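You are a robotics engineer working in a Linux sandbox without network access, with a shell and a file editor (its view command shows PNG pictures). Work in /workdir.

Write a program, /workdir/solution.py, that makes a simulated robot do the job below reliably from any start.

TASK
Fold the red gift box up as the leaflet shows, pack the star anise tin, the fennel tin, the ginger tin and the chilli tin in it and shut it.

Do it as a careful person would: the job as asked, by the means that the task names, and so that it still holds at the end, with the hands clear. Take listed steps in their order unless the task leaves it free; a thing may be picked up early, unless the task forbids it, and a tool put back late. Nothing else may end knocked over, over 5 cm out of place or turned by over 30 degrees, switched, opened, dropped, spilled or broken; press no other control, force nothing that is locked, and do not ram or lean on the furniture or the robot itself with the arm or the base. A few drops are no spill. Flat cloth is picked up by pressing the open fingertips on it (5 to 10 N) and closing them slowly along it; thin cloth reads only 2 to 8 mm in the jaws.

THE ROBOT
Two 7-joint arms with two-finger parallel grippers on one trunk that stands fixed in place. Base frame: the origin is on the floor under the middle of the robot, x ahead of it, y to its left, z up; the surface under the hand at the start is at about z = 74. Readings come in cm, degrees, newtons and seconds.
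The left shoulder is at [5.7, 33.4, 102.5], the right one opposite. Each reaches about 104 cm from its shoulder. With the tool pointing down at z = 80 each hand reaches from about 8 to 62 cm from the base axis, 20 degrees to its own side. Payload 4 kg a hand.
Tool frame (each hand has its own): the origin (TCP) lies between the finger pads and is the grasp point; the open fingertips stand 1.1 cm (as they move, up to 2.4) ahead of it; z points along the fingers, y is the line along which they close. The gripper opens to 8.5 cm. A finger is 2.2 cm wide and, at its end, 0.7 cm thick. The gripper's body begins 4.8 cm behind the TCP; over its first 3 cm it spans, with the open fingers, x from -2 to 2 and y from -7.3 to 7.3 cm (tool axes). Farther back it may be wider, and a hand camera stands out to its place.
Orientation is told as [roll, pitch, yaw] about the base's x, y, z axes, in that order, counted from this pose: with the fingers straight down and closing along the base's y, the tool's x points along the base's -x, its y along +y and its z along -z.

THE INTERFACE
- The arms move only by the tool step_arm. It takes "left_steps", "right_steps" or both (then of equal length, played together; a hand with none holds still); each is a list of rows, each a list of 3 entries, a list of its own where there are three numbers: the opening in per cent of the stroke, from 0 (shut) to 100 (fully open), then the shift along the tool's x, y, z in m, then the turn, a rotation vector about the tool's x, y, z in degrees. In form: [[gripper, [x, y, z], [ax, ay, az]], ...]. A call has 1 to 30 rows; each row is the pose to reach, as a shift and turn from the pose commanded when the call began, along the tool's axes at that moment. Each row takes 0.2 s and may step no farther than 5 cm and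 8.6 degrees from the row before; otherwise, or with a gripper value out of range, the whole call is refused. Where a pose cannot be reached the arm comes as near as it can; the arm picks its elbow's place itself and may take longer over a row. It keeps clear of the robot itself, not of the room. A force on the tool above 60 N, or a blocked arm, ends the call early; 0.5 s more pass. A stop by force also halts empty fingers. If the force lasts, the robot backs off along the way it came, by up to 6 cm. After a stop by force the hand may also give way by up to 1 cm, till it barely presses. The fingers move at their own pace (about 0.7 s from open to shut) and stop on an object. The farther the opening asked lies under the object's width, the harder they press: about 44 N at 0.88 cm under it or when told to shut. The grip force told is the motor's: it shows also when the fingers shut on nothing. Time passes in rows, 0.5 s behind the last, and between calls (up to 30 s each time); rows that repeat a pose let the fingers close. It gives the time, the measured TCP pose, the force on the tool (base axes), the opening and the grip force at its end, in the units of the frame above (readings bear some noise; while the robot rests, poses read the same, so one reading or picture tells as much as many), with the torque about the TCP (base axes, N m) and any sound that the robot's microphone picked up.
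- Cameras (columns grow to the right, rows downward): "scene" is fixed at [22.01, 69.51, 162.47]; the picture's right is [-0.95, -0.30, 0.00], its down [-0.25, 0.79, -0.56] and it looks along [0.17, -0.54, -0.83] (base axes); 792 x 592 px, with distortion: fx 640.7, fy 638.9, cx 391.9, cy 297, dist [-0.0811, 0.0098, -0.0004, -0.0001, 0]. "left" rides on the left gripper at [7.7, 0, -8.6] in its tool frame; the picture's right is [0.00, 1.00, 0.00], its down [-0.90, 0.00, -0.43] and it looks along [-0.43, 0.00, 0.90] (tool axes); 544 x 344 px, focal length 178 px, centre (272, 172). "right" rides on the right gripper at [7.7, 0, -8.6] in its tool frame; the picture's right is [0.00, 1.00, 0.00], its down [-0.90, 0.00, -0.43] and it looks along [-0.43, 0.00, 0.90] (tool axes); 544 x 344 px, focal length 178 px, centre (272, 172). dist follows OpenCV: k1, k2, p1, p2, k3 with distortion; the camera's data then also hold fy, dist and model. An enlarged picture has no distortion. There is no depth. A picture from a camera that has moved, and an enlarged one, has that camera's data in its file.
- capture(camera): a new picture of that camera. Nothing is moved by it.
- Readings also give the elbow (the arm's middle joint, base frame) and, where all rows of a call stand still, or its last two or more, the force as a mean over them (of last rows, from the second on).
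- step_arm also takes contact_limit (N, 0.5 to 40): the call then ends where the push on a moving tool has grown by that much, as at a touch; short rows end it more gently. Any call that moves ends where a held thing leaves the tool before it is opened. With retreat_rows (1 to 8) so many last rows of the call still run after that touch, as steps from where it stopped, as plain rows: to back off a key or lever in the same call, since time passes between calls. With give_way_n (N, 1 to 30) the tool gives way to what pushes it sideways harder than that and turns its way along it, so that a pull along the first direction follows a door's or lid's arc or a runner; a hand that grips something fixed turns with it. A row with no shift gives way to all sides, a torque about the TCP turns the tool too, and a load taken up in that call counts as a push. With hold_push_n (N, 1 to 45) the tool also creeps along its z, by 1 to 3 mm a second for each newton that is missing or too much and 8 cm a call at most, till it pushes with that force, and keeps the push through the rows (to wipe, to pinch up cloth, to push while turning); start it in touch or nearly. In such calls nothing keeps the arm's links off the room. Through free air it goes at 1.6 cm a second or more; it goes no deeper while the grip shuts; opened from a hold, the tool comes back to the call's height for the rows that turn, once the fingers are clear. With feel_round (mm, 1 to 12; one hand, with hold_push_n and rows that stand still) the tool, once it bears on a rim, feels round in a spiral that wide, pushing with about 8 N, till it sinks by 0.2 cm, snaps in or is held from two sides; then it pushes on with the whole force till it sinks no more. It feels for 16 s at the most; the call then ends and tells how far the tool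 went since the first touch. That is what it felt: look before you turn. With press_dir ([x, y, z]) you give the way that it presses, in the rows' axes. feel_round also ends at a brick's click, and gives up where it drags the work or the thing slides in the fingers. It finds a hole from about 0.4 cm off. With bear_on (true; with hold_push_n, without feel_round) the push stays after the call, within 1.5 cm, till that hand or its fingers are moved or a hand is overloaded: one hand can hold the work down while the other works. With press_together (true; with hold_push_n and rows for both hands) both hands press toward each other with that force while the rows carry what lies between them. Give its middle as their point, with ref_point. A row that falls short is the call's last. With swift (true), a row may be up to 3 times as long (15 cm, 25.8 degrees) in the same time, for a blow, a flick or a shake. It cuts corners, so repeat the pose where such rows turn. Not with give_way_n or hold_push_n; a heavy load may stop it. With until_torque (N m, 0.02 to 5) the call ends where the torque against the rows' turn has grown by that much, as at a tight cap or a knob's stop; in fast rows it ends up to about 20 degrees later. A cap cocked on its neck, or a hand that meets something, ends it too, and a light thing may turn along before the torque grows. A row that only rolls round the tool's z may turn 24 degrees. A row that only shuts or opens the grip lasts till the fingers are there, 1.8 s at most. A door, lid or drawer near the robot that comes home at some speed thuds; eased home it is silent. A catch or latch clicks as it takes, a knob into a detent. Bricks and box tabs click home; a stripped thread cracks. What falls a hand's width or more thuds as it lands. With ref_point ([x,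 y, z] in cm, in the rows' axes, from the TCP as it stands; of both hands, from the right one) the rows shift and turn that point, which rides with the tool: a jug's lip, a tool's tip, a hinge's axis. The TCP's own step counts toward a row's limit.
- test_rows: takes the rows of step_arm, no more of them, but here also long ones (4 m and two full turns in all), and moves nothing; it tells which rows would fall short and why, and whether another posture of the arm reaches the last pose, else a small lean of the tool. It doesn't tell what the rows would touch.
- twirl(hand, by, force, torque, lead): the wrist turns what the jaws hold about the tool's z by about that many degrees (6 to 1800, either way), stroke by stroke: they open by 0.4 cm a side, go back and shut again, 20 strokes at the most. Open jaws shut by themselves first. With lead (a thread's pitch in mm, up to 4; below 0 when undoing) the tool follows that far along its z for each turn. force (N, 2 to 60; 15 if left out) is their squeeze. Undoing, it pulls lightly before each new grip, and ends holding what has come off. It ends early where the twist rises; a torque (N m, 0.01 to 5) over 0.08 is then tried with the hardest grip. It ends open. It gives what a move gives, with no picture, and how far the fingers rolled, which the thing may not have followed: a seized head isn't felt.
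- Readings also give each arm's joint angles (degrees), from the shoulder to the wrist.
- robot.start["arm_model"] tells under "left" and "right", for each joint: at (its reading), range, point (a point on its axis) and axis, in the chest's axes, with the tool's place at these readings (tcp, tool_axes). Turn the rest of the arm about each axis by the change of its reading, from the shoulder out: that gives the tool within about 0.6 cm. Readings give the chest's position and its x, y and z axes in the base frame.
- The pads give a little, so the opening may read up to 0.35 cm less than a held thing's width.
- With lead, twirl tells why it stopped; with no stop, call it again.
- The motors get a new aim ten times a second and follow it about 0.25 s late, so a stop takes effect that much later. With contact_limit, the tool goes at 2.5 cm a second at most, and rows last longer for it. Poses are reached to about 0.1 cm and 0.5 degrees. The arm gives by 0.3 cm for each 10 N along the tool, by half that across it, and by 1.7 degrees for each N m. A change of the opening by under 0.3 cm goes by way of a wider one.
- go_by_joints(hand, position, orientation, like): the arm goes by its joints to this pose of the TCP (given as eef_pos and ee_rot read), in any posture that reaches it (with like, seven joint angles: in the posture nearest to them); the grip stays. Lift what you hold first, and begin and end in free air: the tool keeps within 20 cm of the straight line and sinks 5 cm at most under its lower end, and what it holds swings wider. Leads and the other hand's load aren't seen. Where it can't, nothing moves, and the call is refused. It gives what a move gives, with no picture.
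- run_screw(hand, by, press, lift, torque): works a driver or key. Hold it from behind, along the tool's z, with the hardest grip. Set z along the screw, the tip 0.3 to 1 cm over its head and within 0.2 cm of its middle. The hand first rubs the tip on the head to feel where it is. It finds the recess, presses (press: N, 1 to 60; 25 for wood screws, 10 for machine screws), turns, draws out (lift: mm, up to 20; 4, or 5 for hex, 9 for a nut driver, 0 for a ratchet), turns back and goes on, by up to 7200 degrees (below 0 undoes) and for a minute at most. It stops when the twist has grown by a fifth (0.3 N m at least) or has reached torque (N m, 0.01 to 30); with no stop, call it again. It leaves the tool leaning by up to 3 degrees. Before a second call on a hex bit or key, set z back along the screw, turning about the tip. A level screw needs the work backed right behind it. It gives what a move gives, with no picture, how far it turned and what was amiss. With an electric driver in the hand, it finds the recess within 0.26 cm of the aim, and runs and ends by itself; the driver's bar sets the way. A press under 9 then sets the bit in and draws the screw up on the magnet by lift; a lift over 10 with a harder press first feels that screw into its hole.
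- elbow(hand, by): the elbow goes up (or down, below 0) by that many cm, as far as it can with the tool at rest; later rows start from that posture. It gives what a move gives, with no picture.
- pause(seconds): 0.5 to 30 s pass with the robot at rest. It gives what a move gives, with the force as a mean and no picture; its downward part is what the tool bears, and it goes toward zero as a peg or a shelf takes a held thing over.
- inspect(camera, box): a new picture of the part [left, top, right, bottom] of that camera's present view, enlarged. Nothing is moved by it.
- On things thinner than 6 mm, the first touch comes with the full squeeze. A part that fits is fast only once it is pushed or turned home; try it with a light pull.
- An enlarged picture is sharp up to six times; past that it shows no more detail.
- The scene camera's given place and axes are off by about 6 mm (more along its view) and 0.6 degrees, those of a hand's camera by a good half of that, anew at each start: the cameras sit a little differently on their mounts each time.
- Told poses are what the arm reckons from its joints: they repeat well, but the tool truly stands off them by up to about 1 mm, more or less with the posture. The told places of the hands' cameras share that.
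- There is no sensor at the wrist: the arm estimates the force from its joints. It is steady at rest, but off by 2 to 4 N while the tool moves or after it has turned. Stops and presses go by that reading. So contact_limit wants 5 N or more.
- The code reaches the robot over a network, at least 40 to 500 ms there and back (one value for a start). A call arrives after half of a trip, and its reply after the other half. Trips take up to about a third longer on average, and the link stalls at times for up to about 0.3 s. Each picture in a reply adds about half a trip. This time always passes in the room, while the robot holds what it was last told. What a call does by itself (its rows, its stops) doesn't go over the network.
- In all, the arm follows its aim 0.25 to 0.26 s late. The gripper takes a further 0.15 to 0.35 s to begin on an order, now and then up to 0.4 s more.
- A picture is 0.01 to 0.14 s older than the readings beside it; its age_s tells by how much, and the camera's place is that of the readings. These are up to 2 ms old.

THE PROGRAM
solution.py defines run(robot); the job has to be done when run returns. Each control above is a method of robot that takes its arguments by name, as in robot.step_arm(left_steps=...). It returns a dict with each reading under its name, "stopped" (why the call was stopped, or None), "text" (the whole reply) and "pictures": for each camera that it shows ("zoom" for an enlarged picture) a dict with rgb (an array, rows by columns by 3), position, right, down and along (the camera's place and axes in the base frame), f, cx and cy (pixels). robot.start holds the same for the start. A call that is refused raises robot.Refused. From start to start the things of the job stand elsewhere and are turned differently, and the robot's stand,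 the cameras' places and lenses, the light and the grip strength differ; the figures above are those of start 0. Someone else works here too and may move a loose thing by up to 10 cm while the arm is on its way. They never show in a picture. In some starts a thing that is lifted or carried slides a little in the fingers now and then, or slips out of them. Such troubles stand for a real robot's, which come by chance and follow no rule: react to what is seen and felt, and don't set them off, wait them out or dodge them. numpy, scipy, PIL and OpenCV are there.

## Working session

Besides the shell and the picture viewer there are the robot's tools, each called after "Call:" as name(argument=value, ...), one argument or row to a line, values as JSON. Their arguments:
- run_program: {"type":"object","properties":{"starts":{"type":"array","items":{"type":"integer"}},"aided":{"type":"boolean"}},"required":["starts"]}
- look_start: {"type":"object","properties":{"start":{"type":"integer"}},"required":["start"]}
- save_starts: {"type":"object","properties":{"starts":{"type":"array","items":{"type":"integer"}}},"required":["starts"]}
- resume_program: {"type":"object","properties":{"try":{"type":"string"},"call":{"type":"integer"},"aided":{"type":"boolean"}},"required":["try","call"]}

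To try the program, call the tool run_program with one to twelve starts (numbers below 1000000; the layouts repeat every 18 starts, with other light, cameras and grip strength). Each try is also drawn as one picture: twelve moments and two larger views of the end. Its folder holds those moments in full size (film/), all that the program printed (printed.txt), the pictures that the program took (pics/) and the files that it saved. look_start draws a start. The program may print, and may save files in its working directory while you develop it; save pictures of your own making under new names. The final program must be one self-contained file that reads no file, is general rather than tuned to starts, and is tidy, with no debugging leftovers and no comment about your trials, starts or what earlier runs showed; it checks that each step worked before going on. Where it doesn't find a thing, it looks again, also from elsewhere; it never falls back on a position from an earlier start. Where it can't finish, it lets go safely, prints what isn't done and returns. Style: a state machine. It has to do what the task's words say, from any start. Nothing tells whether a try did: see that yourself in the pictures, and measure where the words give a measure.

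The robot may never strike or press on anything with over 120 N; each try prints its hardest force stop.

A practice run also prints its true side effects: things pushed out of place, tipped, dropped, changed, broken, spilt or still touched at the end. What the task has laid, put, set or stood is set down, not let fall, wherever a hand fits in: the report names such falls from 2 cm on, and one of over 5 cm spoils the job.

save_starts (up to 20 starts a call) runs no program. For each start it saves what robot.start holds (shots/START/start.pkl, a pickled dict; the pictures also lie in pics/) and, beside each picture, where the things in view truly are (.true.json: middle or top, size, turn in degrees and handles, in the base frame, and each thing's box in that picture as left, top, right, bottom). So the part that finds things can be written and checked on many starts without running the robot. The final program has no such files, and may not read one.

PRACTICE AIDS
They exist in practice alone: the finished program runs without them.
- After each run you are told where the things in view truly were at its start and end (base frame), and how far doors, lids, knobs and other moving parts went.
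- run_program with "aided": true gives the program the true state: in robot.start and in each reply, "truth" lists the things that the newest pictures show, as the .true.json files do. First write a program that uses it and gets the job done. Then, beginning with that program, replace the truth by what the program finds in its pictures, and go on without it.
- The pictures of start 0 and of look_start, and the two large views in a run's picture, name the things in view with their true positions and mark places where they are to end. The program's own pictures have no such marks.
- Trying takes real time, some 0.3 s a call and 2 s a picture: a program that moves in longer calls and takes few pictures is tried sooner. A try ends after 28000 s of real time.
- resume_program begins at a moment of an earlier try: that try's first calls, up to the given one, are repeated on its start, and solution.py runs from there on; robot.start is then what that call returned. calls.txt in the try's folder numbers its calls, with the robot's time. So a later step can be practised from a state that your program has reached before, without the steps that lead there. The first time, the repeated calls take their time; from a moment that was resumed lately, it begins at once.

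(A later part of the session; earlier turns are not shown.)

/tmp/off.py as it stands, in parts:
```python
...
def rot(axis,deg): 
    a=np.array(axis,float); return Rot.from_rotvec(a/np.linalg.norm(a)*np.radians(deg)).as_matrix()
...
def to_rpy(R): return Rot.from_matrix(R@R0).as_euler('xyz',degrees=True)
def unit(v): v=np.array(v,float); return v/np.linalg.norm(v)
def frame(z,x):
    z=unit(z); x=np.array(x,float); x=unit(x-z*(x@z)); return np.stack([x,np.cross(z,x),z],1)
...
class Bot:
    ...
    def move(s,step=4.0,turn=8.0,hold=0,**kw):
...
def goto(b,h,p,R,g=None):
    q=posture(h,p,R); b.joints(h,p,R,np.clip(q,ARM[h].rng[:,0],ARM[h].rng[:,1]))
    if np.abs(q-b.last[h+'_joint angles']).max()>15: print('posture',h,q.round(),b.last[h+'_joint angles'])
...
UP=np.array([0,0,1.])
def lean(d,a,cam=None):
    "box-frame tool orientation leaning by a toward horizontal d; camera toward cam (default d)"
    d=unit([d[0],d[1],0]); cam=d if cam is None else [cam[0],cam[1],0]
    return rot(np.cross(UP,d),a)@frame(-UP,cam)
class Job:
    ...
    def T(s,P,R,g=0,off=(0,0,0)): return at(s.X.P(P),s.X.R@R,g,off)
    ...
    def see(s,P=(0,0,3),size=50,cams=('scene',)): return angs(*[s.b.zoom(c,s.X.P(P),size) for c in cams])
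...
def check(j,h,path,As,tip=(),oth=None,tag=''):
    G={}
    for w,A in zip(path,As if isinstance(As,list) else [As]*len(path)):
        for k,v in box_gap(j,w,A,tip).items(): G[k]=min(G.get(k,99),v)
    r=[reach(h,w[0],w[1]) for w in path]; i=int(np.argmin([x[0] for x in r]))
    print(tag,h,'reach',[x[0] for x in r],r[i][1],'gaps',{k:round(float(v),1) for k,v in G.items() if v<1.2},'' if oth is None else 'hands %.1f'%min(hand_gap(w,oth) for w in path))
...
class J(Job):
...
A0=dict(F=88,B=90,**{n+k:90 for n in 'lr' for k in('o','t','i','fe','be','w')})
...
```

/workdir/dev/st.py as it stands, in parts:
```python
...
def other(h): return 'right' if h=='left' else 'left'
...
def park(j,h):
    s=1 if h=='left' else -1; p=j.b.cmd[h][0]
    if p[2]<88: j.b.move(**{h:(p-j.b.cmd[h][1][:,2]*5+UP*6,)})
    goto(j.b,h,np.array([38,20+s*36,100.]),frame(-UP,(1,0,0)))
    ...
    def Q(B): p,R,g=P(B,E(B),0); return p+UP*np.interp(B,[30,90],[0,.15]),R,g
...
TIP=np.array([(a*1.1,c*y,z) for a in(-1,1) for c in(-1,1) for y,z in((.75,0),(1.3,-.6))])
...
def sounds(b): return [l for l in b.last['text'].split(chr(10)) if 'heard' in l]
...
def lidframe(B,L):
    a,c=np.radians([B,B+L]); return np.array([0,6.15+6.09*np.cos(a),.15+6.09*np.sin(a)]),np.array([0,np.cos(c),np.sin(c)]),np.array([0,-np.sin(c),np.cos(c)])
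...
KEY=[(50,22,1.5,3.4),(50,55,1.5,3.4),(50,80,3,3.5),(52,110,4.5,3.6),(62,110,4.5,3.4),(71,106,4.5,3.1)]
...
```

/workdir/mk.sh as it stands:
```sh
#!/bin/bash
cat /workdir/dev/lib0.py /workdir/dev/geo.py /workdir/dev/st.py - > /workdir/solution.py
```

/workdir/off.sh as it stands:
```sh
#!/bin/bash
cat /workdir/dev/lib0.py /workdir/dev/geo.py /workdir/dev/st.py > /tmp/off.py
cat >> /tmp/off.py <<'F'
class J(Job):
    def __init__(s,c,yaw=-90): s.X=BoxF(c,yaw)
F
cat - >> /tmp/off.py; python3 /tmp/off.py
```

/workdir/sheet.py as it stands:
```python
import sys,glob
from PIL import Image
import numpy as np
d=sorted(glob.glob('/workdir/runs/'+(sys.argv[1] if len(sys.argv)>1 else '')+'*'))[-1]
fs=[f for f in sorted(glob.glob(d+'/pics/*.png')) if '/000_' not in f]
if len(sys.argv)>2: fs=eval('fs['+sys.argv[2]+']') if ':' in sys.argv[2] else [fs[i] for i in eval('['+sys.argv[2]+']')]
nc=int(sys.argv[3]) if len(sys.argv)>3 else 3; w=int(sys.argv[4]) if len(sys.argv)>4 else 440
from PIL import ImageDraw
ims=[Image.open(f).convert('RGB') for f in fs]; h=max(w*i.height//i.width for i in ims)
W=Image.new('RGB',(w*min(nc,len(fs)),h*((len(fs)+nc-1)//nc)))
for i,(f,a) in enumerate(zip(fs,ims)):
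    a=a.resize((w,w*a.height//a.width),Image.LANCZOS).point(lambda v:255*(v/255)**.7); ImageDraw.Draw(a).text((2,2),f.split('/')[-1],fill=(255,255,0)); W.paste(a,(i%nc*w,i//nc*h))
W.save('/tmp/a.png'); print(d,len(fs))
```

```bash
cd /workdir; cat dev/st.py
```

```text
def hand_pts(g):
    h=g*.0425; t=tipz(g); P=[]
    for y,z,x in((h,t,1.1),(h+.75,t,1.1),(h+1.3,t-.6,1.1),(h+3.1,t-4.8,1.4),(6.5,-6.5,2)):
        P+=[(a*x,c*y,z) for a in(-1,1) for c in(-1,1)]
    P+=[(x,y,z) for x in(9.7,-5.5) for y in(-3,3) for z in(-8,-12)]+[(4.6*np.cos(a),4.6*np.sin(a),z) for a in np.arange(8)*np.pi/4 for z in(-14,-33)]
    return np.array(P)
def low(pose): p,R,g=pose; return (hand_pts(g)@R.T+p)[:,2].min()-74
def tpose(j,cam='scene'):
    th=things(j.r.capture(camera=cam)); x=th['red gift box']; y=[]
    for k,o in(('back wall',0),('lid',0),('left inner wall',90),('right inner wall',-90),('front wall',180),('right outer wall',-90),('left outer wall',90)):
        if 'red gift box '+k in th: a=th['red gift box '+k]['axis']; y.append((np.degrees(np.arctan2(a[1],a[0]))-o-x['yaw']+180)%360-180)
    j.X=BoxF(x['centre'],x['yaw']+np.clip(np.mean(y or [0]),-.5,.5)); print('pose',angs({'truth':list(th.values())}))
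def earpose(j,s,f,B,E,phi,cam,g,r=3.6,rho=2.6):
    B,E,phi=np.radians([B,E,phi]); er=np.array([0,f*np.cos(B),np.sin(B)]); n=np.array([0,-f*np.sin(B),np.cos(B)]); u=np.array([s,0,0.])
    ee=u*np.cos(E)+n*np.sin(E)
    return j.T(np.array([s*10,f*6.15,.15])+er*rho+ee*r,frame(-(np.cos(phi)*ee+np.sin(phi)*er),cam*er),g)

def other(h): return 'right' if h=='left' else 'left'
def fl(H,d,t,r,n=0):
    t=np.radians(t); d=np.array(d,float); return np.array(H,float)+(d*np.cos(t)+UP*np.sin(t))*r+(UP*np.cos(t)-d*np.sin(t))*n

def cornr(R,d): return (1.1*np.sign(R[:,0]@-np.array(d,float)),0,0)
def carry(j,h,H,d,L,keys,cam,top=45,inter=.3,N=0):
    b=j.b; T=j.T; d=np.array(d,float); R=frame(-UP,cam); off=cornr(R,d); E=fl(H,d,0,L,-.15)
    goto(b,h,*T(E+d*.8+UP*8,R,0,off)); b.move(**{h:T(E+d*.8+UP*.6,R,0,off)},step=2)
    b.move(**{h:[T(E+d*.7-UP*.08,R,0,off),T(E-d*inter-UP*.08,R,0,off)]},step=.3,hold=1); print('edge',b.F(h),j.tip(h,off)-E)
    j.r.capture(camera=h)
    for _ in range(5):
        f=b.F(h)@j.X.D(d)
        if f>N-2: break
        inter+=min(.5,(N-f)*.045); b.move(**{h:T(E-d*inter-UP*.08,R,0,off)},step=.2,hold=2); print(' more',round(inter,2),b.F(h),j.tip(h,off)-E)
    for t0,t1 in((0,12),(12,top)):
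        b.move(**{h:[T(fl(H,d,t,L-inter,-.23),R,0,off) for t in np.linspace(t0,t1,2+int((t1-t0)/5))[1:]]}); print('top',b.F(h),ang(b,*keys))
    b.move(**{h:T(fl(H,d,top,L+2.5,-.5),R,0,off)},step=.6); print('rest',ang(b,*keys))
def hook(j,h,H,d,L,keys,cam,tops,r,ln=20,back=None):
    b=j.b; T=j.T; d=np.array(d,float); R=lean(d,ln,cam); off=cornr(R,d); E=fl(H,d,0,L,-.15); z=UP*(.15+2.2*np.sin(np.radians(ln)))
    b.move(**{h:[T(E+d*1.5+UP*4,R,0,off),T(E+d*.6+z,R,0,off)]},step=1.5)
    W=[T(E-d*.6+z,R,0,off)]; t0=25
    for t1 in tops:
        b.move(**{h:W+[T(fl(H,d,t,r,-.15),R,0,off) for t in np.linspace(t0,t1,2+int((t1-t0)/8))]},step=.7,hold=2); print('hook',t1,b.F(h),ang(b,*keys)); W=[]; t0=t1
    if t0>150: b.last=j.r.pause(seconds=15); print('held',ang(b,*keys))
    if back: b.move(**{h:[T(fl(H,d,t,r,-.15),R,0,off) for t in np.linspace(t0,back,2+int((t0-back)/8))]+[T(E+d*2+UP*5,R,0,off),T(E+d*2+UP*10,R,0,off)]},step=1.5); print('rest',ang(b,*keys))
def park(j,h):
    s=1 if h=='left' else -1; p=j.b.cmd[h][0]
    if p[2]<88: j.b.move(**{h:(p-j.b.cmd[h][1][:,2]*5+UP*6,)})
    goto(j.b,h,np.array([38,20+s*36,100.]),frame(-UP,(1,0,0)))
def front_wall(j,top=178):
    b=j.b; T=j.T
    RH=lean((-1,0),45,(0,1)); goto(b,'left',*T((2,3.5,8),RH)); j.hold('left',(2,3.5),RH,0,42)
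    a=((2.6,-6.15,.15),(0,-1,0),6.09,['F','lfe','rfe'],(0,-1,0))
    carry(j,'right',*a,top=50,N=18); hook(j,'right',(4,-6.15,.15),*a[1:],[90,top],5,back=65)
    park(j,'left')
def wallpose(X,F,u,g,r=3.6):
    F=np.radians(F); er=np.array([0,-np.cos(F),np.sin(F)]); return at(X.P(np.array([u,-6.15,.15])+er*r),X.R@frame(-er,(-1,0,0)),g)
def shift(j,c,yaw,F=82,u=4,h='right'):
    b=j.b; Y=BoxF(c,yaw)
    b.move(**{h:(None,None,50)}); goto(b,h,*wallpose(j.X,F,u,50,10)); b.move(**{h:wallpose(j.X,F,u,50)},step=1.5); b.move(**{h:(None,None,0)}); print('w',b.last[h+'_grip_width'],b.last[h+'_grip_force'])
    b.move(**{h:wallpose(Y,F,u,0,3.75)},step=.8,turn=3); print('w',b.last[h+'_grip_width'],b.last[h+'_grip_force']); b.move(**{h:(None,None,50)}); b.move(**{h:wallpose(Y,F,u,50,12)}); b.move(**{h:(None,None,0)}); j.X=Y
def back_wall(j,top=153,then=None):
    b=j.b; T=j.T
    RH=lean((1,0),35,(-1,0)); goto(b,'right',*T((6,8.65,10),RH)); j.hold('right',(6,8.65),RH,0,35)
    a=((-10,8.65,.15),(-1,0,0),5.62,['lbe','B'],(1,0,0))
    carry(j,'left',*a,top=50,inter=.3); hook(j,'left',*a,[80],3.8,back=40)
    RH=lean((1,0),25,(1,0)); b.move(right=(b.cmd['right'][0]+UP*10,)); b.move(right=(None,None,100)); goto(b,'right',*T((20,0,10),RH,100)); j.hold('right',(20,0),RH,100,30)
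    P=lambda B,E,g,r=2.3,phi=23: earpose(j,-1,1,B,E,phi,1,g,r,2.3)
    b.move(left=P(0,45,45,9)); b.move(left=P(0,45,30),step=1)
    b.move(left=(None,None,0)); print('w',b.last['left_grip_width'],b.last['left_grip_force'])
    E=lambda B: np.interp(B,[0,90,160],[45,0,-35])
    def Q(B): p,R,g=P(B,E(B),0); return p+UP*np.interp(B,[30,90],[0,.15]),R,g
    t0=0; j.r.capture(camera='scene')
    for t1 in(100,top):
        b.move(left=[Q(B) for B in np.linspace(t0,t1,2+int((t1-t0)/6))[1:]],hold=2); print(t1,b.F('left'),b.last['left_joint angles'],ang(b,'B','lbe','rbe','L','F')); t0=t1
    b.move(left=[Q(B) for B in np.linspace(t1,62,12)[1:]]); b.move(left=(None,None,30)); b.move(left=P(62,E(62),30,11)); b.move(left=(None,None,0)); print(angs(b.last))
    park(j,'left'); park(j,'right'); b.move(right=(None,None,0))
TIP=np.array([(a*1.1,c*y,z) for a in(-1,1) for c in(-1,1) for y,z in((.75,0),(1.3,-.6))])
def ear(j,h,s,f,W,top=157,r=4.3):
    b=j.b if hasattr(j,'b') else None; T=j.T; k='lr'[s>0]+'fb'[f>0]+'e'
    Wr=np.radians(W); er=np.array([0,f*np.cos(Wr),np.sin(Wr)]); n=np.array([0,-f*np.sin(Wr),np.cos(Wr)]); u=np.array([s,0,0.]); H=np.array([s*10,f*6.15,.15])
    def P(E,out=0):
        a=np.radians(E); ps=np.radians(np.interp(E,[90,150],[0,70])); d=u*np.cos(ps)+np.array([0,-f,0])*np.sin(ps)
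        R=lean(d,np.interp(E,[40,110],[62,18]),-u)
        a0=max(a,0); edge=(u*np.cos(a)+n*np.sin(a))*5.6; t=n*np.cos(a0)-u*np.sin(a0); Q=TIP@R.T
        C=H+er*np.interp(E,[40,110],[2.4,.7])+edge-(u*np.cos(a0)+n*np.sin(a0))*(5.6-r+np.interp(E,[0,90],[.6,0]))-t*(.15+(Q@t).max())
        C[2]=max(C[2],.6-Q[:,2].min())
        return T(C-R[:,2]*out,R)
    Es=np.linspace(-65,top,30); path=[P(E) for E in Es]
    if b is None: return path,Es
    b.move(**{h:[P(-65,8),P(-65)]},step=2)
    b.move(**{h:path},hold=1); print(k,b.F(h),j.see(cams=('scene',h)))
    b.move(**{h:[P(E) for E in np.linspace(top,60,14)]+[P(60,10)]},step=2); print('rest',j.see(cams=('scene',h)))
def holdpose(s): return (-s*3,-.6),lean((-s,0),33,(s,0))
def ears(j,s,F,B):
    b=j.b; T=j.T; h='right' if s>0 else 'left'; o=other(h); RH=frame(-UP,(0,-1,0))
    goto(b,h,*T((s*24,0,12),lean((s,0),62,(-s,0))))
    goto(b,o,*T((-s*19,0,10),RH)); j.hold(o,(-s*19,0),RH,0,25)
    ear(j,h,s,-1,F); ear(j,h,s,1,B)
    b.move(**{o:(b.cmd[o][0]+UP*10,)})
def over(j,s,a,r,ln,W,roll=90,v0=-.8):
    d=np.array([s,0,0.]); C=np.array([s*10,v0,6.3]); R=rot(np.cross(UP,d),ln)@rot(UP,roll)@frame(-UP,(-1,0,0)); t=R.T@-d; c,n=np.cos(np.radians(roll)),np.sin(np.radians(roll))
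    sy=np.sign(t[1]); side=np.interp(a,[160,200],[.75,0])
    off=np.array([t[0],t[1],0])/np.hypot(t[0],t[1])*(1.1*c+(W/2+side)*n)
    return j.T(fl(C,d,a,r,-np.interp(a,[90,180,270],[.47,.62,.5])),R,W/.085,off)
def sounds(b): return [l for l in b.last['text'].split(chr(10)) if 'heard' in l]
def side_wall(j,s,first=False,B0=61):
    b=j.b; T=j.T; h='right' if s>0 else 'left'; o=other(h); P,RH=holdpose(s); n=h[0]; keys=[n+'o',n+'t',n+'i',n+'fe',n+'be','F','B']; d=np.array([s,0,0.]); v0=-.8
    def rep(t,pic=False):
        if pic: b.zoom('scene',j.X.P(s*9,0,5),30)
        print(t,b.F(h),b.last[h+'_grip_width'],ang(b,*keys))
    RW=frame(-UP,(0,-1,0))
    if 1: goto(b,o,*T((P[0]-s*3,P[1],10),RH)); j.hold(o,P,RH,0,35)
    else:
        b.move(**{o:(None,None,45)}); goto(b,o,*T((-s*10,-1.5,10),RW,45)); b.move(**{o:T((-s*10,-1.5,3),RW,45)},step=1.5); b.move(**{o:(None,None,0)}); b.move(**{o:(b.cmd[o][0]-UP*.6,)},step=.3,hold=1); print('hold',b.F(o),b.last[o+'_grip_width'])
    def U(P,ln): R=lean(d,ln,(-1,0,0)); return T(P,R,0,cornr(R,d))
    H=(s*10.32,v0,.15); L=12.68; E=fl(H,d,0,L,-.15)
    goto(b,h,*U(E+d*.8+UP*8,0)); b.move(**{h:U(E+d*.8+UP*.6,0)},step=2)
    b.move(**{h:[U(E+d*.7-UP*.08,0),U(E-d*.7-UP*.08,0)]},step=.3,hold=1); rep('edge')
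    H2=(s*16.76,v0,.15); b.move(**{h:[U(fl(H2,d,t,6.24-.75,-.23),0) for t in np.r_[1,2,np.linspace(4,50,12)]]},hold=1); rep('carry')
    b.move(**{h:U(fl(H2,d,50,8.5,-.5),0)},step=.6); rep('rest')
    b.move(**{h:[U(E+d*1.5+UP*4,10),U(E+d*.6+UP*.45,10),U(E-d*.25+UP*.45,10)]},step=1)
    b.move(**{h:[U(fl(H,d,t,np.interp(t,[3,7,13],[12.4,11.6,8.8]),-.15),np.interp(t,[3,7,13,45,90],[10,32,50,50,35])) for t in np.r_[np.arange(3,13),np.linspace(13,90,16)]]},step=1); rep('up')
    b.move(**{h:[U(fl((s*10.3,v0,6.26),d,t,np.interp(t,[125,150],[2,2.8]),np.interp(t,[90,120,150],[-.15,.6,0])),np.interp(t,[90,150],[35,5])) for t in np.linspace(90,150,16)]},hold=1); rep('over')
    b.move(**{h:[over(j,s,150,2.8,5,0,ro) for ro in np.linspace(0,90,12)]},hold=1)
    if first:
        Q=lambda B,g,out=0: earpose(j,-s,1,B,72,76,-1,g,3.6+out*.242,2.8+out*.97)
        b.move(**{o:T((P[0]-s*4,P[1]-1,10),RH)}); b.move(**{o:(None,None,35)}); goto(b,o,*Q(B0,35,8)); b.move(**{o:Q(B0,35)},step=1.5); b.move(**{o:(None,None,0)}); print('w',b.last[o+'_grip_width'])
        b.move(**{o:[Q(B,0) for B in np.linspace(B0,91,8)]},hold=1); rep('ear')
    b.move(**{h:[over(j,s,a,np.interp(a,[150,180],[2.8,2]),np.interp(a,[150,180],[5,-4]),0) for a in np.linspace(150,200,12)]},hold=1); rep('200'); 
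    b.move(**{h:[over(j,s,200-20*min(1,2*f),2+2.3*f,-4-4*min(1,2*f),5.6*f) for f in np.linspace(0,1,16)]},hold=2)
    b.move(**{h:over(j,s,185,4.3,12,5.6)},turn=3); rep('straddle')
    r=lambda a: np.interp(a,[205,250],[4.3,5.2])
    for a0,a1 in((185,225),(225,252)):
        b.move(**{h:[over(j,s,a,r(a),np.interp(a,[200,250],[12,-3]),np.interp(a,[185,215],[1.25,.65])+r(a)*np.cos(np.radians(a-180))+.55*np.sin(np.radians(a-180))) for a in np.linspace(a0,a1,12)]},hold=2); rep(a1)
    b.move(**{h:(None,None,0)}); rep('shut')
    def S(l,w=1.2):
        R=rot(np.cross(UP,d),l)@frame(-UP,(0,-1,0)); W=b.last[h+'_grip_width']; return T((s*(10.47-W/2+max(0,-l)*.065),v0,w),R,0)
    for l,w in((5,1.25),(-3,1.1))*5:
        b.move(**{h:S(l,w)},turn=2,hold=2); rep(l)
        if sounds(b): break
        if b.last[h+'_grip_width']<.7: raise SystemExit
    b.move(**{h:(None,None,50)}); b.move(**{h:(b.cmd[h][0]+UP*7,)}); b.move(**{h:(None,None,0)}); rep('free')
    R=frame(-UP,(0,-1,0)); b.move(**{h:T((s*9.95,v0,6.8),R)}); b.move(**{h:(None,)},hold=5,hold_push_n=25); rep('press'); b.move(**{h:T((s*9.95,v0,12),R)}); rep('done',True)
    if first: b.move(**{o:(None,None,35)}); b.move(**{o:Q(91,35,9)})
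    else: b.move(**{o:T((P[0]-s*3,P[1],11),RH)})
    b.move(**{o:(None,None,0)})
def lidframe(B,L):
    a,c=np.radians([B,B+L]); return np.array([0,6.15+6.09*np.cos(a),.15+6.09*np.sin(a)]),np.array([0,np.cos(c),np.sin(c)]),np.array([0,-np.sin(c),np.cos(c)])
def wing(j,s,B,top=163,ln=60,cam=1,r=3.6):
    b=getattr(j,'b',None); h='right' if s>0 else 'left'; u=np.array([s,0,0.]); HL,el,nl=lidframe(B,0); k=h[0]+'w'
    R=frame(-(u*np.sin(np.radians(ln))+el*np.cos(np.radians(ln))),cam*el); sy=np.sign(R[:,1]@nl)
    Q=np.array([(a*1.1,sy*y,z) for a in(-1,1) for y,z in((0,0),(.75,0),(1.3,-.6))])@R.T
    def P(A,out=0):
        a=np.radians(A); e=u*np.cos(a)+nl*np.sin(a); t=nl*np.cos(a)-u*np.sin(a)
        C=HL+u*9.2+el*np.interp(A,[50,110],[5,7.4])+e*r-t*(.15+(Q@t).max())+nl*np.interp(A,[0,20,50,95],[0,1.5,1.2,0])
        W=min(5.2,(C-HL)@nl+np.interp(A,[90,125],[2,.2])) if A>90 else 5.2
        return j.T(C-nl*W/2-R[:,2]*out,R,W/.085)
    As=np.linspace(-15,top,30); path=[P(A) for A in As]
    if b is None: return path,As
    b.move(**{h:(None,None,path[0][2])}); goto(b,h,*P(-15,7)); b.move(**{h:path[0]},step=2)
    for a0,a1 in((0,10),(10,20),(20,30)): b.move(**{h:path[a0:a1]},hold=2); print(round(As[a1-1]),b.F(h),b.last[h+'_grip_width'],j.see((s*5,6,12),30))
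    b.move(**{h:[P(A) for A in np.linspace(top,70,12)]+[P(70,7)]}); print('rest',j.see((s*5,6,12),30))
def tuckpose(j,s,B,L,T,g,psi,cam,out=0,u=5,r=1.0):
    HL,el,nl=lidframe(B,L); _,et,nt=lidframe(B,L+T); p=np.radians(psi); a=et*np.sin(p)+np.array([s,0,0])*np.cos(p)
    return j.T(HL+el*11.98+et*(r+1.1*np.cos(p))+np.array([s*u,0,0])+a*out,frame(-a,cam*np.cross(nt,a)),g)
def hold_base(j,s):
    o='left' if s>0 else 'right'; P=np.array([0,-2.3,.3]); RH=lean((-s,-.2),15,(0,-1)); j.b.move(**{o:(None,None,0)}); goto(j.b,o,*j.T(P-RH[:,2]*9+(0,-3,0),RH)); j.b.move(**{o:j.T(P-RH[:,2]*7,RH)}); j.hold(o,P,RH,0,35)
def unhold(j,s):
    o='left' if s>0 else 'right'; P=np.array([0,-2.3,.3]); RH=lean((-s,-.2),15,(0,-1)); j.b.move(**{o:[j.T(P-RH[:,2]*8,RH),j.T((-s*4,-8,11),RH),j.T((-s*22,-8,14),RH)]})
def tuck(j,s,B,psi=65,cam=-1):
    b=j.b; h='right' if s>0 else 'left'; P=lambda L,T,g,out=0: tuckpose(j,s,B,L,T,g,psi,cam,out,1)
    b.move(**{h:(None,None,60)}); goto(b,h,*P(0,0,60,8)); b.move(**{h:P(0,0,60)},step=2); b.move(**{h:(None,None,0)}); print('w',b.last[h+'_grip_width'])
    for f0,f1 in((0,.4),(.4,1)): b.move(**{h:[P(-55*f,115*f,0) for f in np.linspace(f0,f1,10)]},hold=2); print(b.F(h),b.last[h+'_grip_width'],j.see((0,10,12),30))
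    b.move(**{h:[P(-55+28*f,115-58*f,0) for f in np.linspace(0,1,10)]}); b.move(**{h:(None,None,50)}); b.move(**{h:P(-27,57,50,8)}); print('rest',j.see((0,10,12),30))

def shift2(j,c,yaw,s=1):
    b=j.b; h='right' if s>0 else 'left'; RW=frame(-UP,(0,-1,0)); Q=lambda w,g: j.T((s*10,-2.5,w),RW,g)
    b.move(**{h:(None,None,45)}); goto(b,h,*Q(10,45)); b.move(**{h:Q(3,45)},step=1.5); b.move(**{h:(None,None,0)}); print('w',b.last[h+'_grip_width'])
    j.X=BoxF(c,yaw); b.move(**{h:Q(3.1,0)},step=1,turn=3); b.move(**{h:(None,None,45)}); b.move(**{h:Q(12,45)})
def tins(j):
    b=j.b; h='right'; th=things(j.r.capture(camera='scene'))
    for name,(u,v,ln) in zip(('star anise','fennel','ginger','chilli'),((-3.3,2.7,10),(3.3,2.7,10),(-3.3,-2.2,0),(3.3,-2.2,0))):
        c=np.array(th[name+' tin']['centre']); R=j.X.R@lean((0,-1),ln); G=lambda P,g: at(P+R[:,2]*.6,R,g)
        b.move(right=(None,None,74)); goto(b,h,*G(c+UP*9,74)); b.move(right=G(c,74),step=1.5); b.move(right=(None,None,35)); w=b.last['right_grip_width']; b.move(right=G(c+UP*10,35),hold=3); print(name,w,b.last['right_grip_force'],b.F(h))
        D=j.X.P(u,v,1.92); b.move(right=[G(j.X.P(12,-6,11),35),G(j.X.P(u,-4,10.5),35),G(D+UP*7,35)]); b.move(right=G(D,35),step=1.2,hold=1); b.move(right=(None,None,61)); b.move(right=[G(D+UP*7,61),G(j.X.P(u,-4,10.5),61),G(j.X.P(12,-6,11),61)])
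    print({k:x['centre'] for k,x in things(j.r.capture(camera='scene')).items() if 'tin' in k})
def ridge(j,B,L,T,xr,rf,W=None,tilt=0,u=1):
    HL,el,nl=lidframe(B,L); _,et,nt=lidframe(B,L+T); C=HL+el*11.98+(u,0,0); A=C-el*xr-nl*.15
    F=C+et*rf-nt*.15 if W is None else A+W*np.array([0,-np.cos(np.radians(tilt)),np.sin(np.radians(tilt))]); y=unit(F-A); x=np.array([1.,0,0])
    return j.T((A+F)/2,np.stack([x,y,np.cross(x,y)],1),np.linalg.norm(F-A)/.085)
KEY=[(50,22,1.5,3.4),(50,55,1.5,3.4),(50,80,3,3.5),(52,110,4.5,3.6),(62,110,4.5,3.4),(71,106,4.5,3.1)]
def close(j,B):
    b=j.b; h='right'; T=j.T; RH=lean((-1,0),25); keys=['L','T','lw','rw','F','B']
    def rep(t): print(t,b.F(h),b.last[h+'_grip_width'],j.see((0,0,8),30),sounds(b))
    b.move(left=(None,None,0),right=(None,None,96)); goto(b,'left',*T((-13,-1,12),RH)); b.move(left=T((-10.6,-1,7),RH),step=1.5); b.move(left=(None,),hold=5,hold_push_n=25,bear_on=True,press_dir=(RH.T@-UP).tolist())
    p,R,g=ridge(j,B,-34,56,1.2,0,8.2); goto(b,h,p+UP*8,R); b.move(right=(p,R,g),step=2); rep('start')
    b.move(right=[ridge(j,B,L,56,np.interp(L,[0,50],[1.2,1.5]),0,8.2,np.interp(L,[20,50],[0,18])) for L in np.linspace(-34,50,20)]); rep(50)
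    b.move(right=[ridge(j,B,50,56,1.5,0,W,18) for W in np.linspace(8.2,4.8,8)],hold=2); rep('over')
    for k0,k1 in zip(KEY,KEY[1:]): b.move(right=[ridge(j,B,*k) for k in np.linspace(k0,k1,8)],hold=1); rep(k1)
    b.move(right=ridge(j,B,72,90,4.5,0,7),turn=3,hold=2); rep('open')
    b.move(right=[ridge(j,B,L,90,4.5,0,7) for L in np.linspace(72,92,8)],hold=2); rep('down')
    b.move(right=(b.cmd[h][0]+UP*6,)); b.move(right=(None,None,0)); rep('free')
    R=frame(-UP,(1,0,0)); b.move(right=T((1,-4.3,7),R),step=1); b.move(right=(None,),hold=5,hold_push_n=10); rep('press'); b.move(right=(b.cmd[h][0]+UP*8,)); b.move(left=T((-14,-1,14),RH)); rep('end')
```

```bash
cd /workdir; ls runs | tail -3; cat runs/054*/printed.txt | head -40; ls runs/054*/pics; python3 sheet.py 054 0:6 3 520; tail -12 solution.py
```

```text
052_start2
053_start2
054_start2
start [2.6 0.1 9.1] 8.32 B=85 L=-24 T=52 lfe=90 lbe=90 lo=90 lt=92 li=88 lw=88 rw=90 | [42.0, 13.9, 74.1] -90.0 0 []
50 [0.3 0.7 7. ] 8.4 F=88 L=46 T=-55 lfe=90 lbe=90 lo=90 lt=92 li=88 lw=88 rw=90 | [42.0, 13.9, 74.1] -90.0 0 []
LEFT stopped in row 9 (right hand): the held thing left the tool; the commanded pose is now the measured one
over [-3.3 -2.3  8.2] 4.97 F=88 L=57 T=-17 lfe=90 lbe=90 lo=90 lt=92 li=88 lw=88 rw=90 | [42.1, 13.9, 74.1] -90.0 0 []
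(50, 55, 1.5, 3.4) [-0.6  1.6  3.5] 4.63 F=88 L=55 T=-9 lfe=90 lbe=90 lo=90 lt=92 li=88 lw=88 rw=90 | [42.1, 13.9, 74.1] -90.0 0 []
(50, 80, 3, 3.5) [-5.  -3.6  8. ] 5.41 F=88 L=57 T=-10 lfe=90 lbe=90 lo=90 lt=92 li=88 lw=88 rw=90 | [42.1, 13.9, 74.1] -90.0 0 []
(52, 110, 4.5, 3.6) [-4.9 -1.2  6.8] 4.99 F=88 L=65 T=-40 lfe=90 lbe=90 lo=90 lt=92 li=88 lw=88 rw=90 | [42.7, 14.0, 74.1] -87.0 0 []
(62, 110, 4.5, 3.4) [-2.9  1.6  5.3] 4.91 F=88 L=73 T=-38 lfe=90 lbe=90 lo=90 lt=92 li=88 lw=89 rw=90 | [42.8, 14.0, 74.1] -87.0 0 []
(71, 106, 4.5, 3.1) [-4.2 -2.5  4.8] 4.91 F=88 L=79 T=-39 lbe=90 lo=90 lt=92 li=88 rt=89 lw=89 rw=90 | [42.8, 14.0, 74.1] -87.0 0 []
open [-0.61  0.33  4.03] 7.15 F=88 L=79 T=-24 lfe=90 lbe=90 lo=90 lt=92 li=88 lw=89 rw=90 | [42.8, 14.0, 74.1] -87.0 0 []
down [1.82 0.81 6.06] 7.12 F=88 L=94 T=-45 lfe=90 rfe=90 lbe=90 lo=90 lt=92 li=88 lw=89 | [42.8, 14.0, 74.1] -87.0 0 []
LEFT stopped in row 2 (right hand): the held thing left the tool; the commanded pose is now the measured one
free [-0.73  1.46  2.62] 0.31 F=88 L=68 T=-69 lfe=90 lbe=90 lo=90 lt=92 li=88 lw=89 rw=90 | [42.5, 13.9, 74.1] -89.0 0 []
press [-3.77 -0.83  4.89] 0.31 F=88 L=100 T=-94 lfe=90 rfe=90 lbe=90 lo=90 lt=92 li=88 lw=89 | [42.5, 13.9, 74.1] -89.0 0 []
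end [1.9 1.2 0.1] 0.31 F=88 L=53 T=-54 lfe=90 lbe=90 lo=90 lt=92 li=88 lw=88 rw=90 | [41.4, 13.7, 74.1] -90.0 0 []
pose F=88 B=91 L=16 T=-31 lt=92 ro=90 rt=89 ri=90 lw=88 rw=90 | [37.0, -14.3, 79.1] 0.0 14
F=88 B=91 L=16 T=-31 rbe=90 lt=92 rt=89 ri=90 lw=88 rw=90 | [37.0, -14.2, 79.1] 0.0 14
351_scene.json
351_scene.png
358_zoom.json
358_zoom.png
360_zoom.json
360_zoom.png
363_zoom.json
363_zoom.png
365_zoom.json
365_zoom.png
368_zoom.json
368_zoom.png
370_zoom.json
370_zoom.png
372_zoom.json
372_zoom.png
374_zoom.json
374_zoom.png
376_zoom.json
376_zoom.png
378_zoom.json
378_zoom.png
382_zoom.json
382_zoom.png
385_zoom.json
385_zoom.png
388_zoom.json
388_zoom.png
391_scene.json
391_scene.png
392_zoom.json
392_zoom.png
/workdir/runs/054_start2 6
    b.move(left=(None,None,0),right=(None,None,96)); goto(b,'left',*T((-13,-1,12),RH)); b.move(left=T((-10.6,-1,7),RH),step=1.5); b.move(left=(None,),hold=5,hold_push_n=25,bear_on=True,press_dir=(RH.T@-UP).tolist())
    p,R,g=ridge(j,B,-34,56,1.2,0,8.2); goto(b,h,p+UP*8,R); b.move(right=(p,R,g),step=2); rep('start')
    b.move(right=[ridge(j,B,L,56,np.interp(L,[0,50],[1.2,1.5]),0,8.2,np.interp(L,[20,50],[0,18])) for L in np.linspace(-34,50,20)]); rep(50)
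    b.move(right=[ridge(j,B,50,56,1.5,0,W,18) for W in np.linspace(8.2,4.8,8)],hold=2); rep('over')
    for k0,k1 in zip(KEY,KEY[1:]): b.move(right=[ridge(j,B,*k) for k in np.linspace(k0,k1,8)],hold=1); rep(k1)
    b.move(right=ridge(j,B,72,90,4.5,0,7),turn=3,hold=2); rep('open')
    b.move(right=[ridge(j,B,L,90,4.5,0,7) for L in np.linspace(72,92,8)],hold=2); rep('down')
    b.move(right=(b.cmd[h][0]+UP*6,)); b.move(right=(None,None,0)); rep('free')
    R=frame(-UP,(1,0,0)); b.move(right=T((1,-4.3,7),R),step=1); b.move(right=(None,),hold=5,hold_push_n=10); rep('press'); b.move(right=(b.cmd[h][0]+UP*8,)); b.move(left=T((-14,-1,14),RH)); rep('end')
def run(robot):
    j=Job(robot,(42,13.9),-90); b=j.b
    close(j,90); park(j,'left'); park(j,'right'); tpose(j); print(j.see((0,0,3),30))
```

View /tmp/a.png

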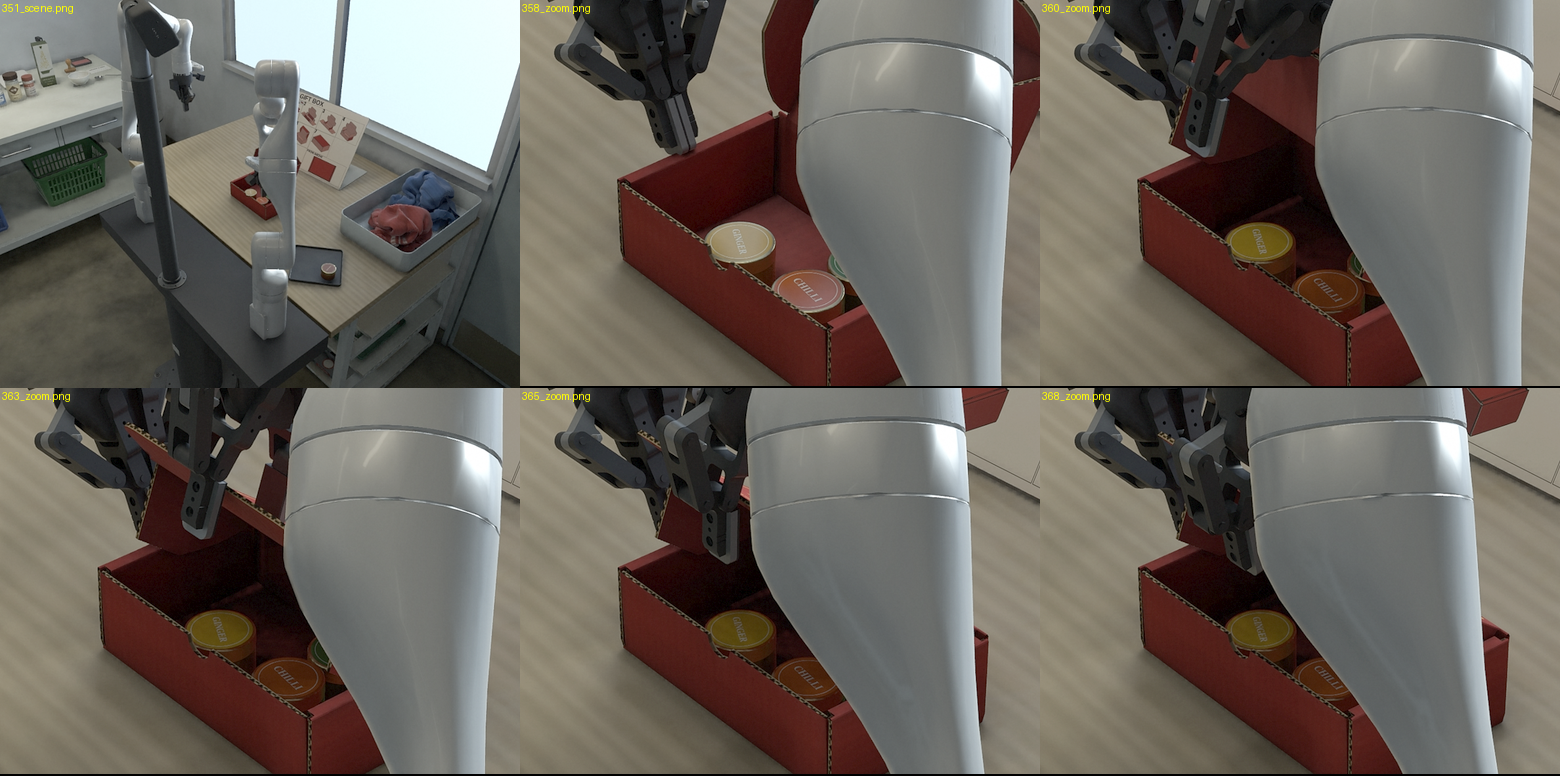

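```bash
cd /workdir
python3 - <<'E'
import re
s=open('/workdir/dev/st.py').read()
i=s.index('KEY=')
s=s[:i]+'''KEY=[(55,58,1.5,2.5),(52,82,3,3.4),(52,110,4.5,3.6),(62,110,4.5,3.4),(71,106,4.5,3.1)]
def ridge(j,B,L,T,xr,rf,W=None,tilt=0,u=0,cam=1):
    HL,el,nl=lidframe(B,L); _,et,nt=lidframe(B,L+T); C=HL+el*11.98+(u,0,0); A=C-el*xr-nl*.15
    y=np.array([0,-np.cos(np.radians(tilt)),np.sin(np.radians(tilt))])
    F=C+et*rf-nt*.15 if W is None else A+W*y; x=np.array([cam*1.,0,0])
    if W is None: y=unit(F-A)
    return j.T((A+F)/2,np.stack([x,y*cam,np.cross(x,y*cam)],1),np.linalg.norm(F-A)/.085)
def lidpush(j,B,L,xr,tilt,u=0,cam=1):
    HL,el,nl=lidframe(B,L); R=rot((-1,0,0),tilt)@frame(-UP,(cam,0,0)); Q=TIP@R.T; q=Q[np.argmax(Q@nl)]*(0,1,1)
    return j.T(HL+el*(11.98-xr)-nl*.15-q+(u,0,0),R)
def close(j,B,s=-1):
    b=j.b; h='right' if s>0 else 'left'; o=other(h); T=j.T; RH=lean((-s,0),25); keys=['L','T','lw','rw','F','B']; kw=dict(u=s*1,cam=s)
    def rep(t): print(t,b.F(h),b.last[h+'_grip_width'],j.see((0,0,8),30),sounds(b))
    b.move(left=(None,None,0),right=(None,None,0)); goto(b,o,*T((-s*13,-1,12),RH)); b.move(**{o:T((-s*10.6,-1,7),RH)},step=1.5); b.move(**{o:(None,)},hold=5,hold_push_n=25,bear_on=True,press_dir=(RH.T@-UP).tolist())
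    p,R,g=lidpush(j,B,-40,1.5,10,**kw); goto(b,h,p+UP*9,R); b.move(**{h:(p,R,g)},step=2); rep('start')
    b.move(**{h:[lidpush(j,B,L,1.5,10,**kw) for L in np.linspace(-40,55,20)]}); rep(55)
    b.move(**{h:[ridge(j,B,55,56,0,0,0,5,**kw)]+[ridge(j,B,55,58,1.5*f,2.5*f,**kw) for f in np.linspace(.1,1,10)]},step=.4,hold=2); rep('over')
    for k0,k1 in zip(KEY,KEY[1:]): b.move(**{h:[ridge(j,B,*k,**kw) for k in np.linspace(k0,k1,8)]},hold=1); rep(k1)
    b.move(**{h:ridge(j,B,72,90,4.5,0,7,**kw)},turn=3,hold=2); rep('open')
    b.move(**{h:[ridge(j,B,L,90,4.5,0,7,**kw) for L in np.linspace(72,92,8)]},hold=2); rep('down')
    b.move(**{h:(b.cmd[h][0]+UP*12,)}); b.move(**{h:(None,None,0)}); rep('free')
    R=frame(-UP,(s,0,0)); b.move(**{h:T((s,-4.3,7),R)},step=1); b.move(**{h:(None,)},hold=5,hold_push_n=10); rep('press'); b.move(**{h:(b.cmd[h][0]+UP*12,)}); b.move(**{o:T((-s*14,-1,14),RH)}); rep('end')
'''
i=s.index('def ridge'); k=s.index('KEY=')
s=s[:i]+s[k:]
open('/workdir/dev/st.py','w').write(s)
E
./off.sh <<'E'
j=J((42,13.9)); A0=dict(F=88,B=90,lfe=90,rfe=90,lbe=90,rbe=90,lo=90,lt=90,li=90,ro=90,rt=90,ri=90,lw=89,rw=89)
for s in(-1,1):
  h='right' if s>0 else 'left'; kw=dict(u=s,cam=s); H=j.T((-s*10.6,-1,6.5),lean((-s,0),25))
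  for L in(-17,30,55,70,90): check(j,other(h),[H],dict(A0,L=L,T=53),tag=L)
  for L in(-40,-17,0,30,55): check(j,h,[lidpush(j,90,L,1.5,10,**kw)],dict(A0,L=max(L,-17),T=53),('L',),H,L)
  for k in KEY: w=ridge(j,90,*k,**kw); check(j,h,[w],dict(A0,L=k[0],T=k[1]),('L','T'),H,k); print(to_rpy(w[1]),w[1][:,2],w[2])
E
```

```text
-17 right reach [33] [ 26.  35.  -9. 112. -41.  25. -87.   5.] gaps {'ro': 0.3, 'rt': 0.3, 'ri': 0.5} 
30 right reach [33] [ 26.  35.  -9. 112. -41.  25. -87.   5.] gaps {'ro': 0.3, 'rt': 0.3, 'ri': 0.5, 'rw': 0.5} 
55 right reach [33] [ 26.  35.  -9. 112. -41.  25. -87.   5.] gaps {'ro': 0.3, 'rt': 0.3, 'ri': 0.5, 'rw': 0.4} 
70 right reach [33] [ 26.  35.  -9. 112. -41.  25. -87.   5.] gaps {'L': 0.7, 'ro': 0.3, 'rt': 0.3, 'ri': 0.5, 'rw': 0.5} 
90 right reach [33] [ 26.  35.  -9. 112. -41.  25. -87.   5.] gaps {'L': 0.8, 'ro': 0.3, 'rt': 0.3, 'ri': 0.5, 'rw': 0.8} 
-40 left reach [40] [  15.   45.   -7.   67.    1.   77. -110.   -5.] gaps {} hands 14.4
-17 left reach [42] [  19.   39.    0.   75.   -3.   75. -108.    0.] gaps {'L': -0.2, 'T': -0.1} hands 13.0
0 left reach [44] [  20.   35.   -0.   81.   -4.   73. -109.    0.] gaps {'L': 0.3, 'T': 0.3} hands 11.6
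30 left reach [51] [  22.   31.   -0.   93.   -4.   66. -110.    0.] gaps {'L': 1.0, 'T': 1.0} hands 8.8
55 left reach [43] [  24.   29.    0.  102.   -5.   59. -111.    0.] gaps {'T': 0.9} hands 6.9
(55, 58, 1.5, 2.5) left reach [28] [  41.   20.   13.  117.   -6.   43. -114.    5.] gaps {} hands 7.1
[  1.58   0.   -90.  ] [ 0.03  0.   -1.  ] 43.247426597434895
(52, 82, 3, 3.4) left reach [25] [  32.   19.    0.  120.    5.   36. -126.    0.] gaps {} hands 6.7
[  5.99   0.   -90.  ] [ 0.1   0.   -0.99] 59.221224057149634
(52, 110, 4.5, 3.6) left reach [24] [  22.   21.  -13.  121.   17.   33. -138.   -5.] gaps {'T': 1.0} hands 6.2
[  8.43   0.   -90.  ] [ 0.15  0.   -0.99] 58.19950335845335
(62, 110, 4.5, 3.4) left reach [15] [  37.   20.   -0.  130.   30.   20. -155.    0.] gaps {'T': 0.9} hands 6.3
[ 16.32   0.   -90.  ] [ 0.28  0.   -0.96] 57.19104877325668
(71, 106, 4.5, 3.1) left reach [9] [  60.   23.   25.  135.   27.    8. -155.   10.] gaps {'F': 0.6, 'T': 1.0} hands 6.7
[ 20.92   0.   -90.  ] [ 0.36  0.   -0.93] 58.135741551458466
-17 left reach [22] [ -9.  30.  -0. 123. -42.  39. -45.   0.] gaps {'lo': 0.3, 'lt': 0.3, 'li': 0.5} 
30 left reach [22] [ -9.  30.  -0. 123. -42.  39. -45.   0.] gaps {'lo': 0.3, 'lt': 0.3, 'li': 0.5, 'lw': 0.5} 
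55 left reach [22] [ -9.  30.  -0. 123. -42.  39. -45.   0.] gaps {'lo': 0.3, 'lt': 0.3, 'li': 0.5, 'lw': 0.4} 
70 left reach [22] [ -9.  30.  -0. 123. -42.  39. -45.   0.] gaps {'L': 0.7, 'lo': 0.3, 'lt': 0.3, 'li': 0.5, 'lw': 0.5} 
90 left reach [22] [ -9.  30.  -0. 123. -42.  39. -45.   0.] gaps {'L': 0.8, 'lo': 0.3, 'lt': 0.3, 'li': 0.5, 'lw': 0.8} 
-40 right reach [-99] None gaps {} hands 14.4
-17 right reach [10] [  40.   65.   -5.   20.   -2.  102. -133.    5.] gaps {'L': -0.1, 'T': -0.1} hands 13.0
0 right reach [23] [  43.   59.   -0.   34.   -7.   94. -133.    0.] gaps {'L': 0.3, 'T': 0.3} hands 11.6
30 right reach [33] [  44.   52.   -6.   52.   -3.   84. -137.    5.] gaps {'L': 1.0, 'T': 1.0} hands 8.8
55 right reach [40] [  52.   49.    6.   62.  -12.   77. -133.   -5.] gaps {'T': 0.9} hands 6.9
(55, 58, 1.5, 2.5) right reach [49] [  77.   47.   41.   77.  -30.   66. -124.  -30.] gaps {} hands 7.1
[-1.58  0.   90.  ] [ 0.03  0.   -1.  ] 43.247426597434895
(52, 82, 3, 3.4) right reach [51] [  82.   48.   47.   80.  -33.   62. -122.  -35.] gaps {} hands 6.7
[-5.99  0.   90.  ] [ 0.1   0.   -0.99] 59.221224057149634
(52, 110, 4.5, 3.6) right reach [54] [  85.   51.   53.   81.  -37.   61. -119.  -40.] gaps {'T': 1.0} hands 6.2
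[-8.43  0.   90.  ] [ 0.15  0.   -0.99] 58.19950335845335
(62, 110, 4.5, 3.4) right reach [54] [  95.   56.   64.   88.  -45.   55. -116.  -50.] gaps {'T': 0.9} hands 6.3
[-16.32   0.    90.  ] [ 0.28  0.   -0.96] 57.19104877325668
(71, 106, 4.5, 3.1) right reach [50] [  97.   54.   58.   92.  -38.   45. -123.  -45.] gaps {'F': 0.6, 'T': 1.0} hands 6.7
[-20.92   0.    90.  ] [ 0.36  0.   -0.93] 58.135741551458466
```

```bash
cd /workdir; ./mk.sh <<'E'
def run(robot):
    j=Job(robot,(42,13.9),-90); b=j.b
    close(j,90); park(j,'left'); park(j,'right'); print(j.see((0,0,3),30)); robot.pause(seconds=30); print(j.see((0,0,3),30))
E
```

```text
(no output)
```

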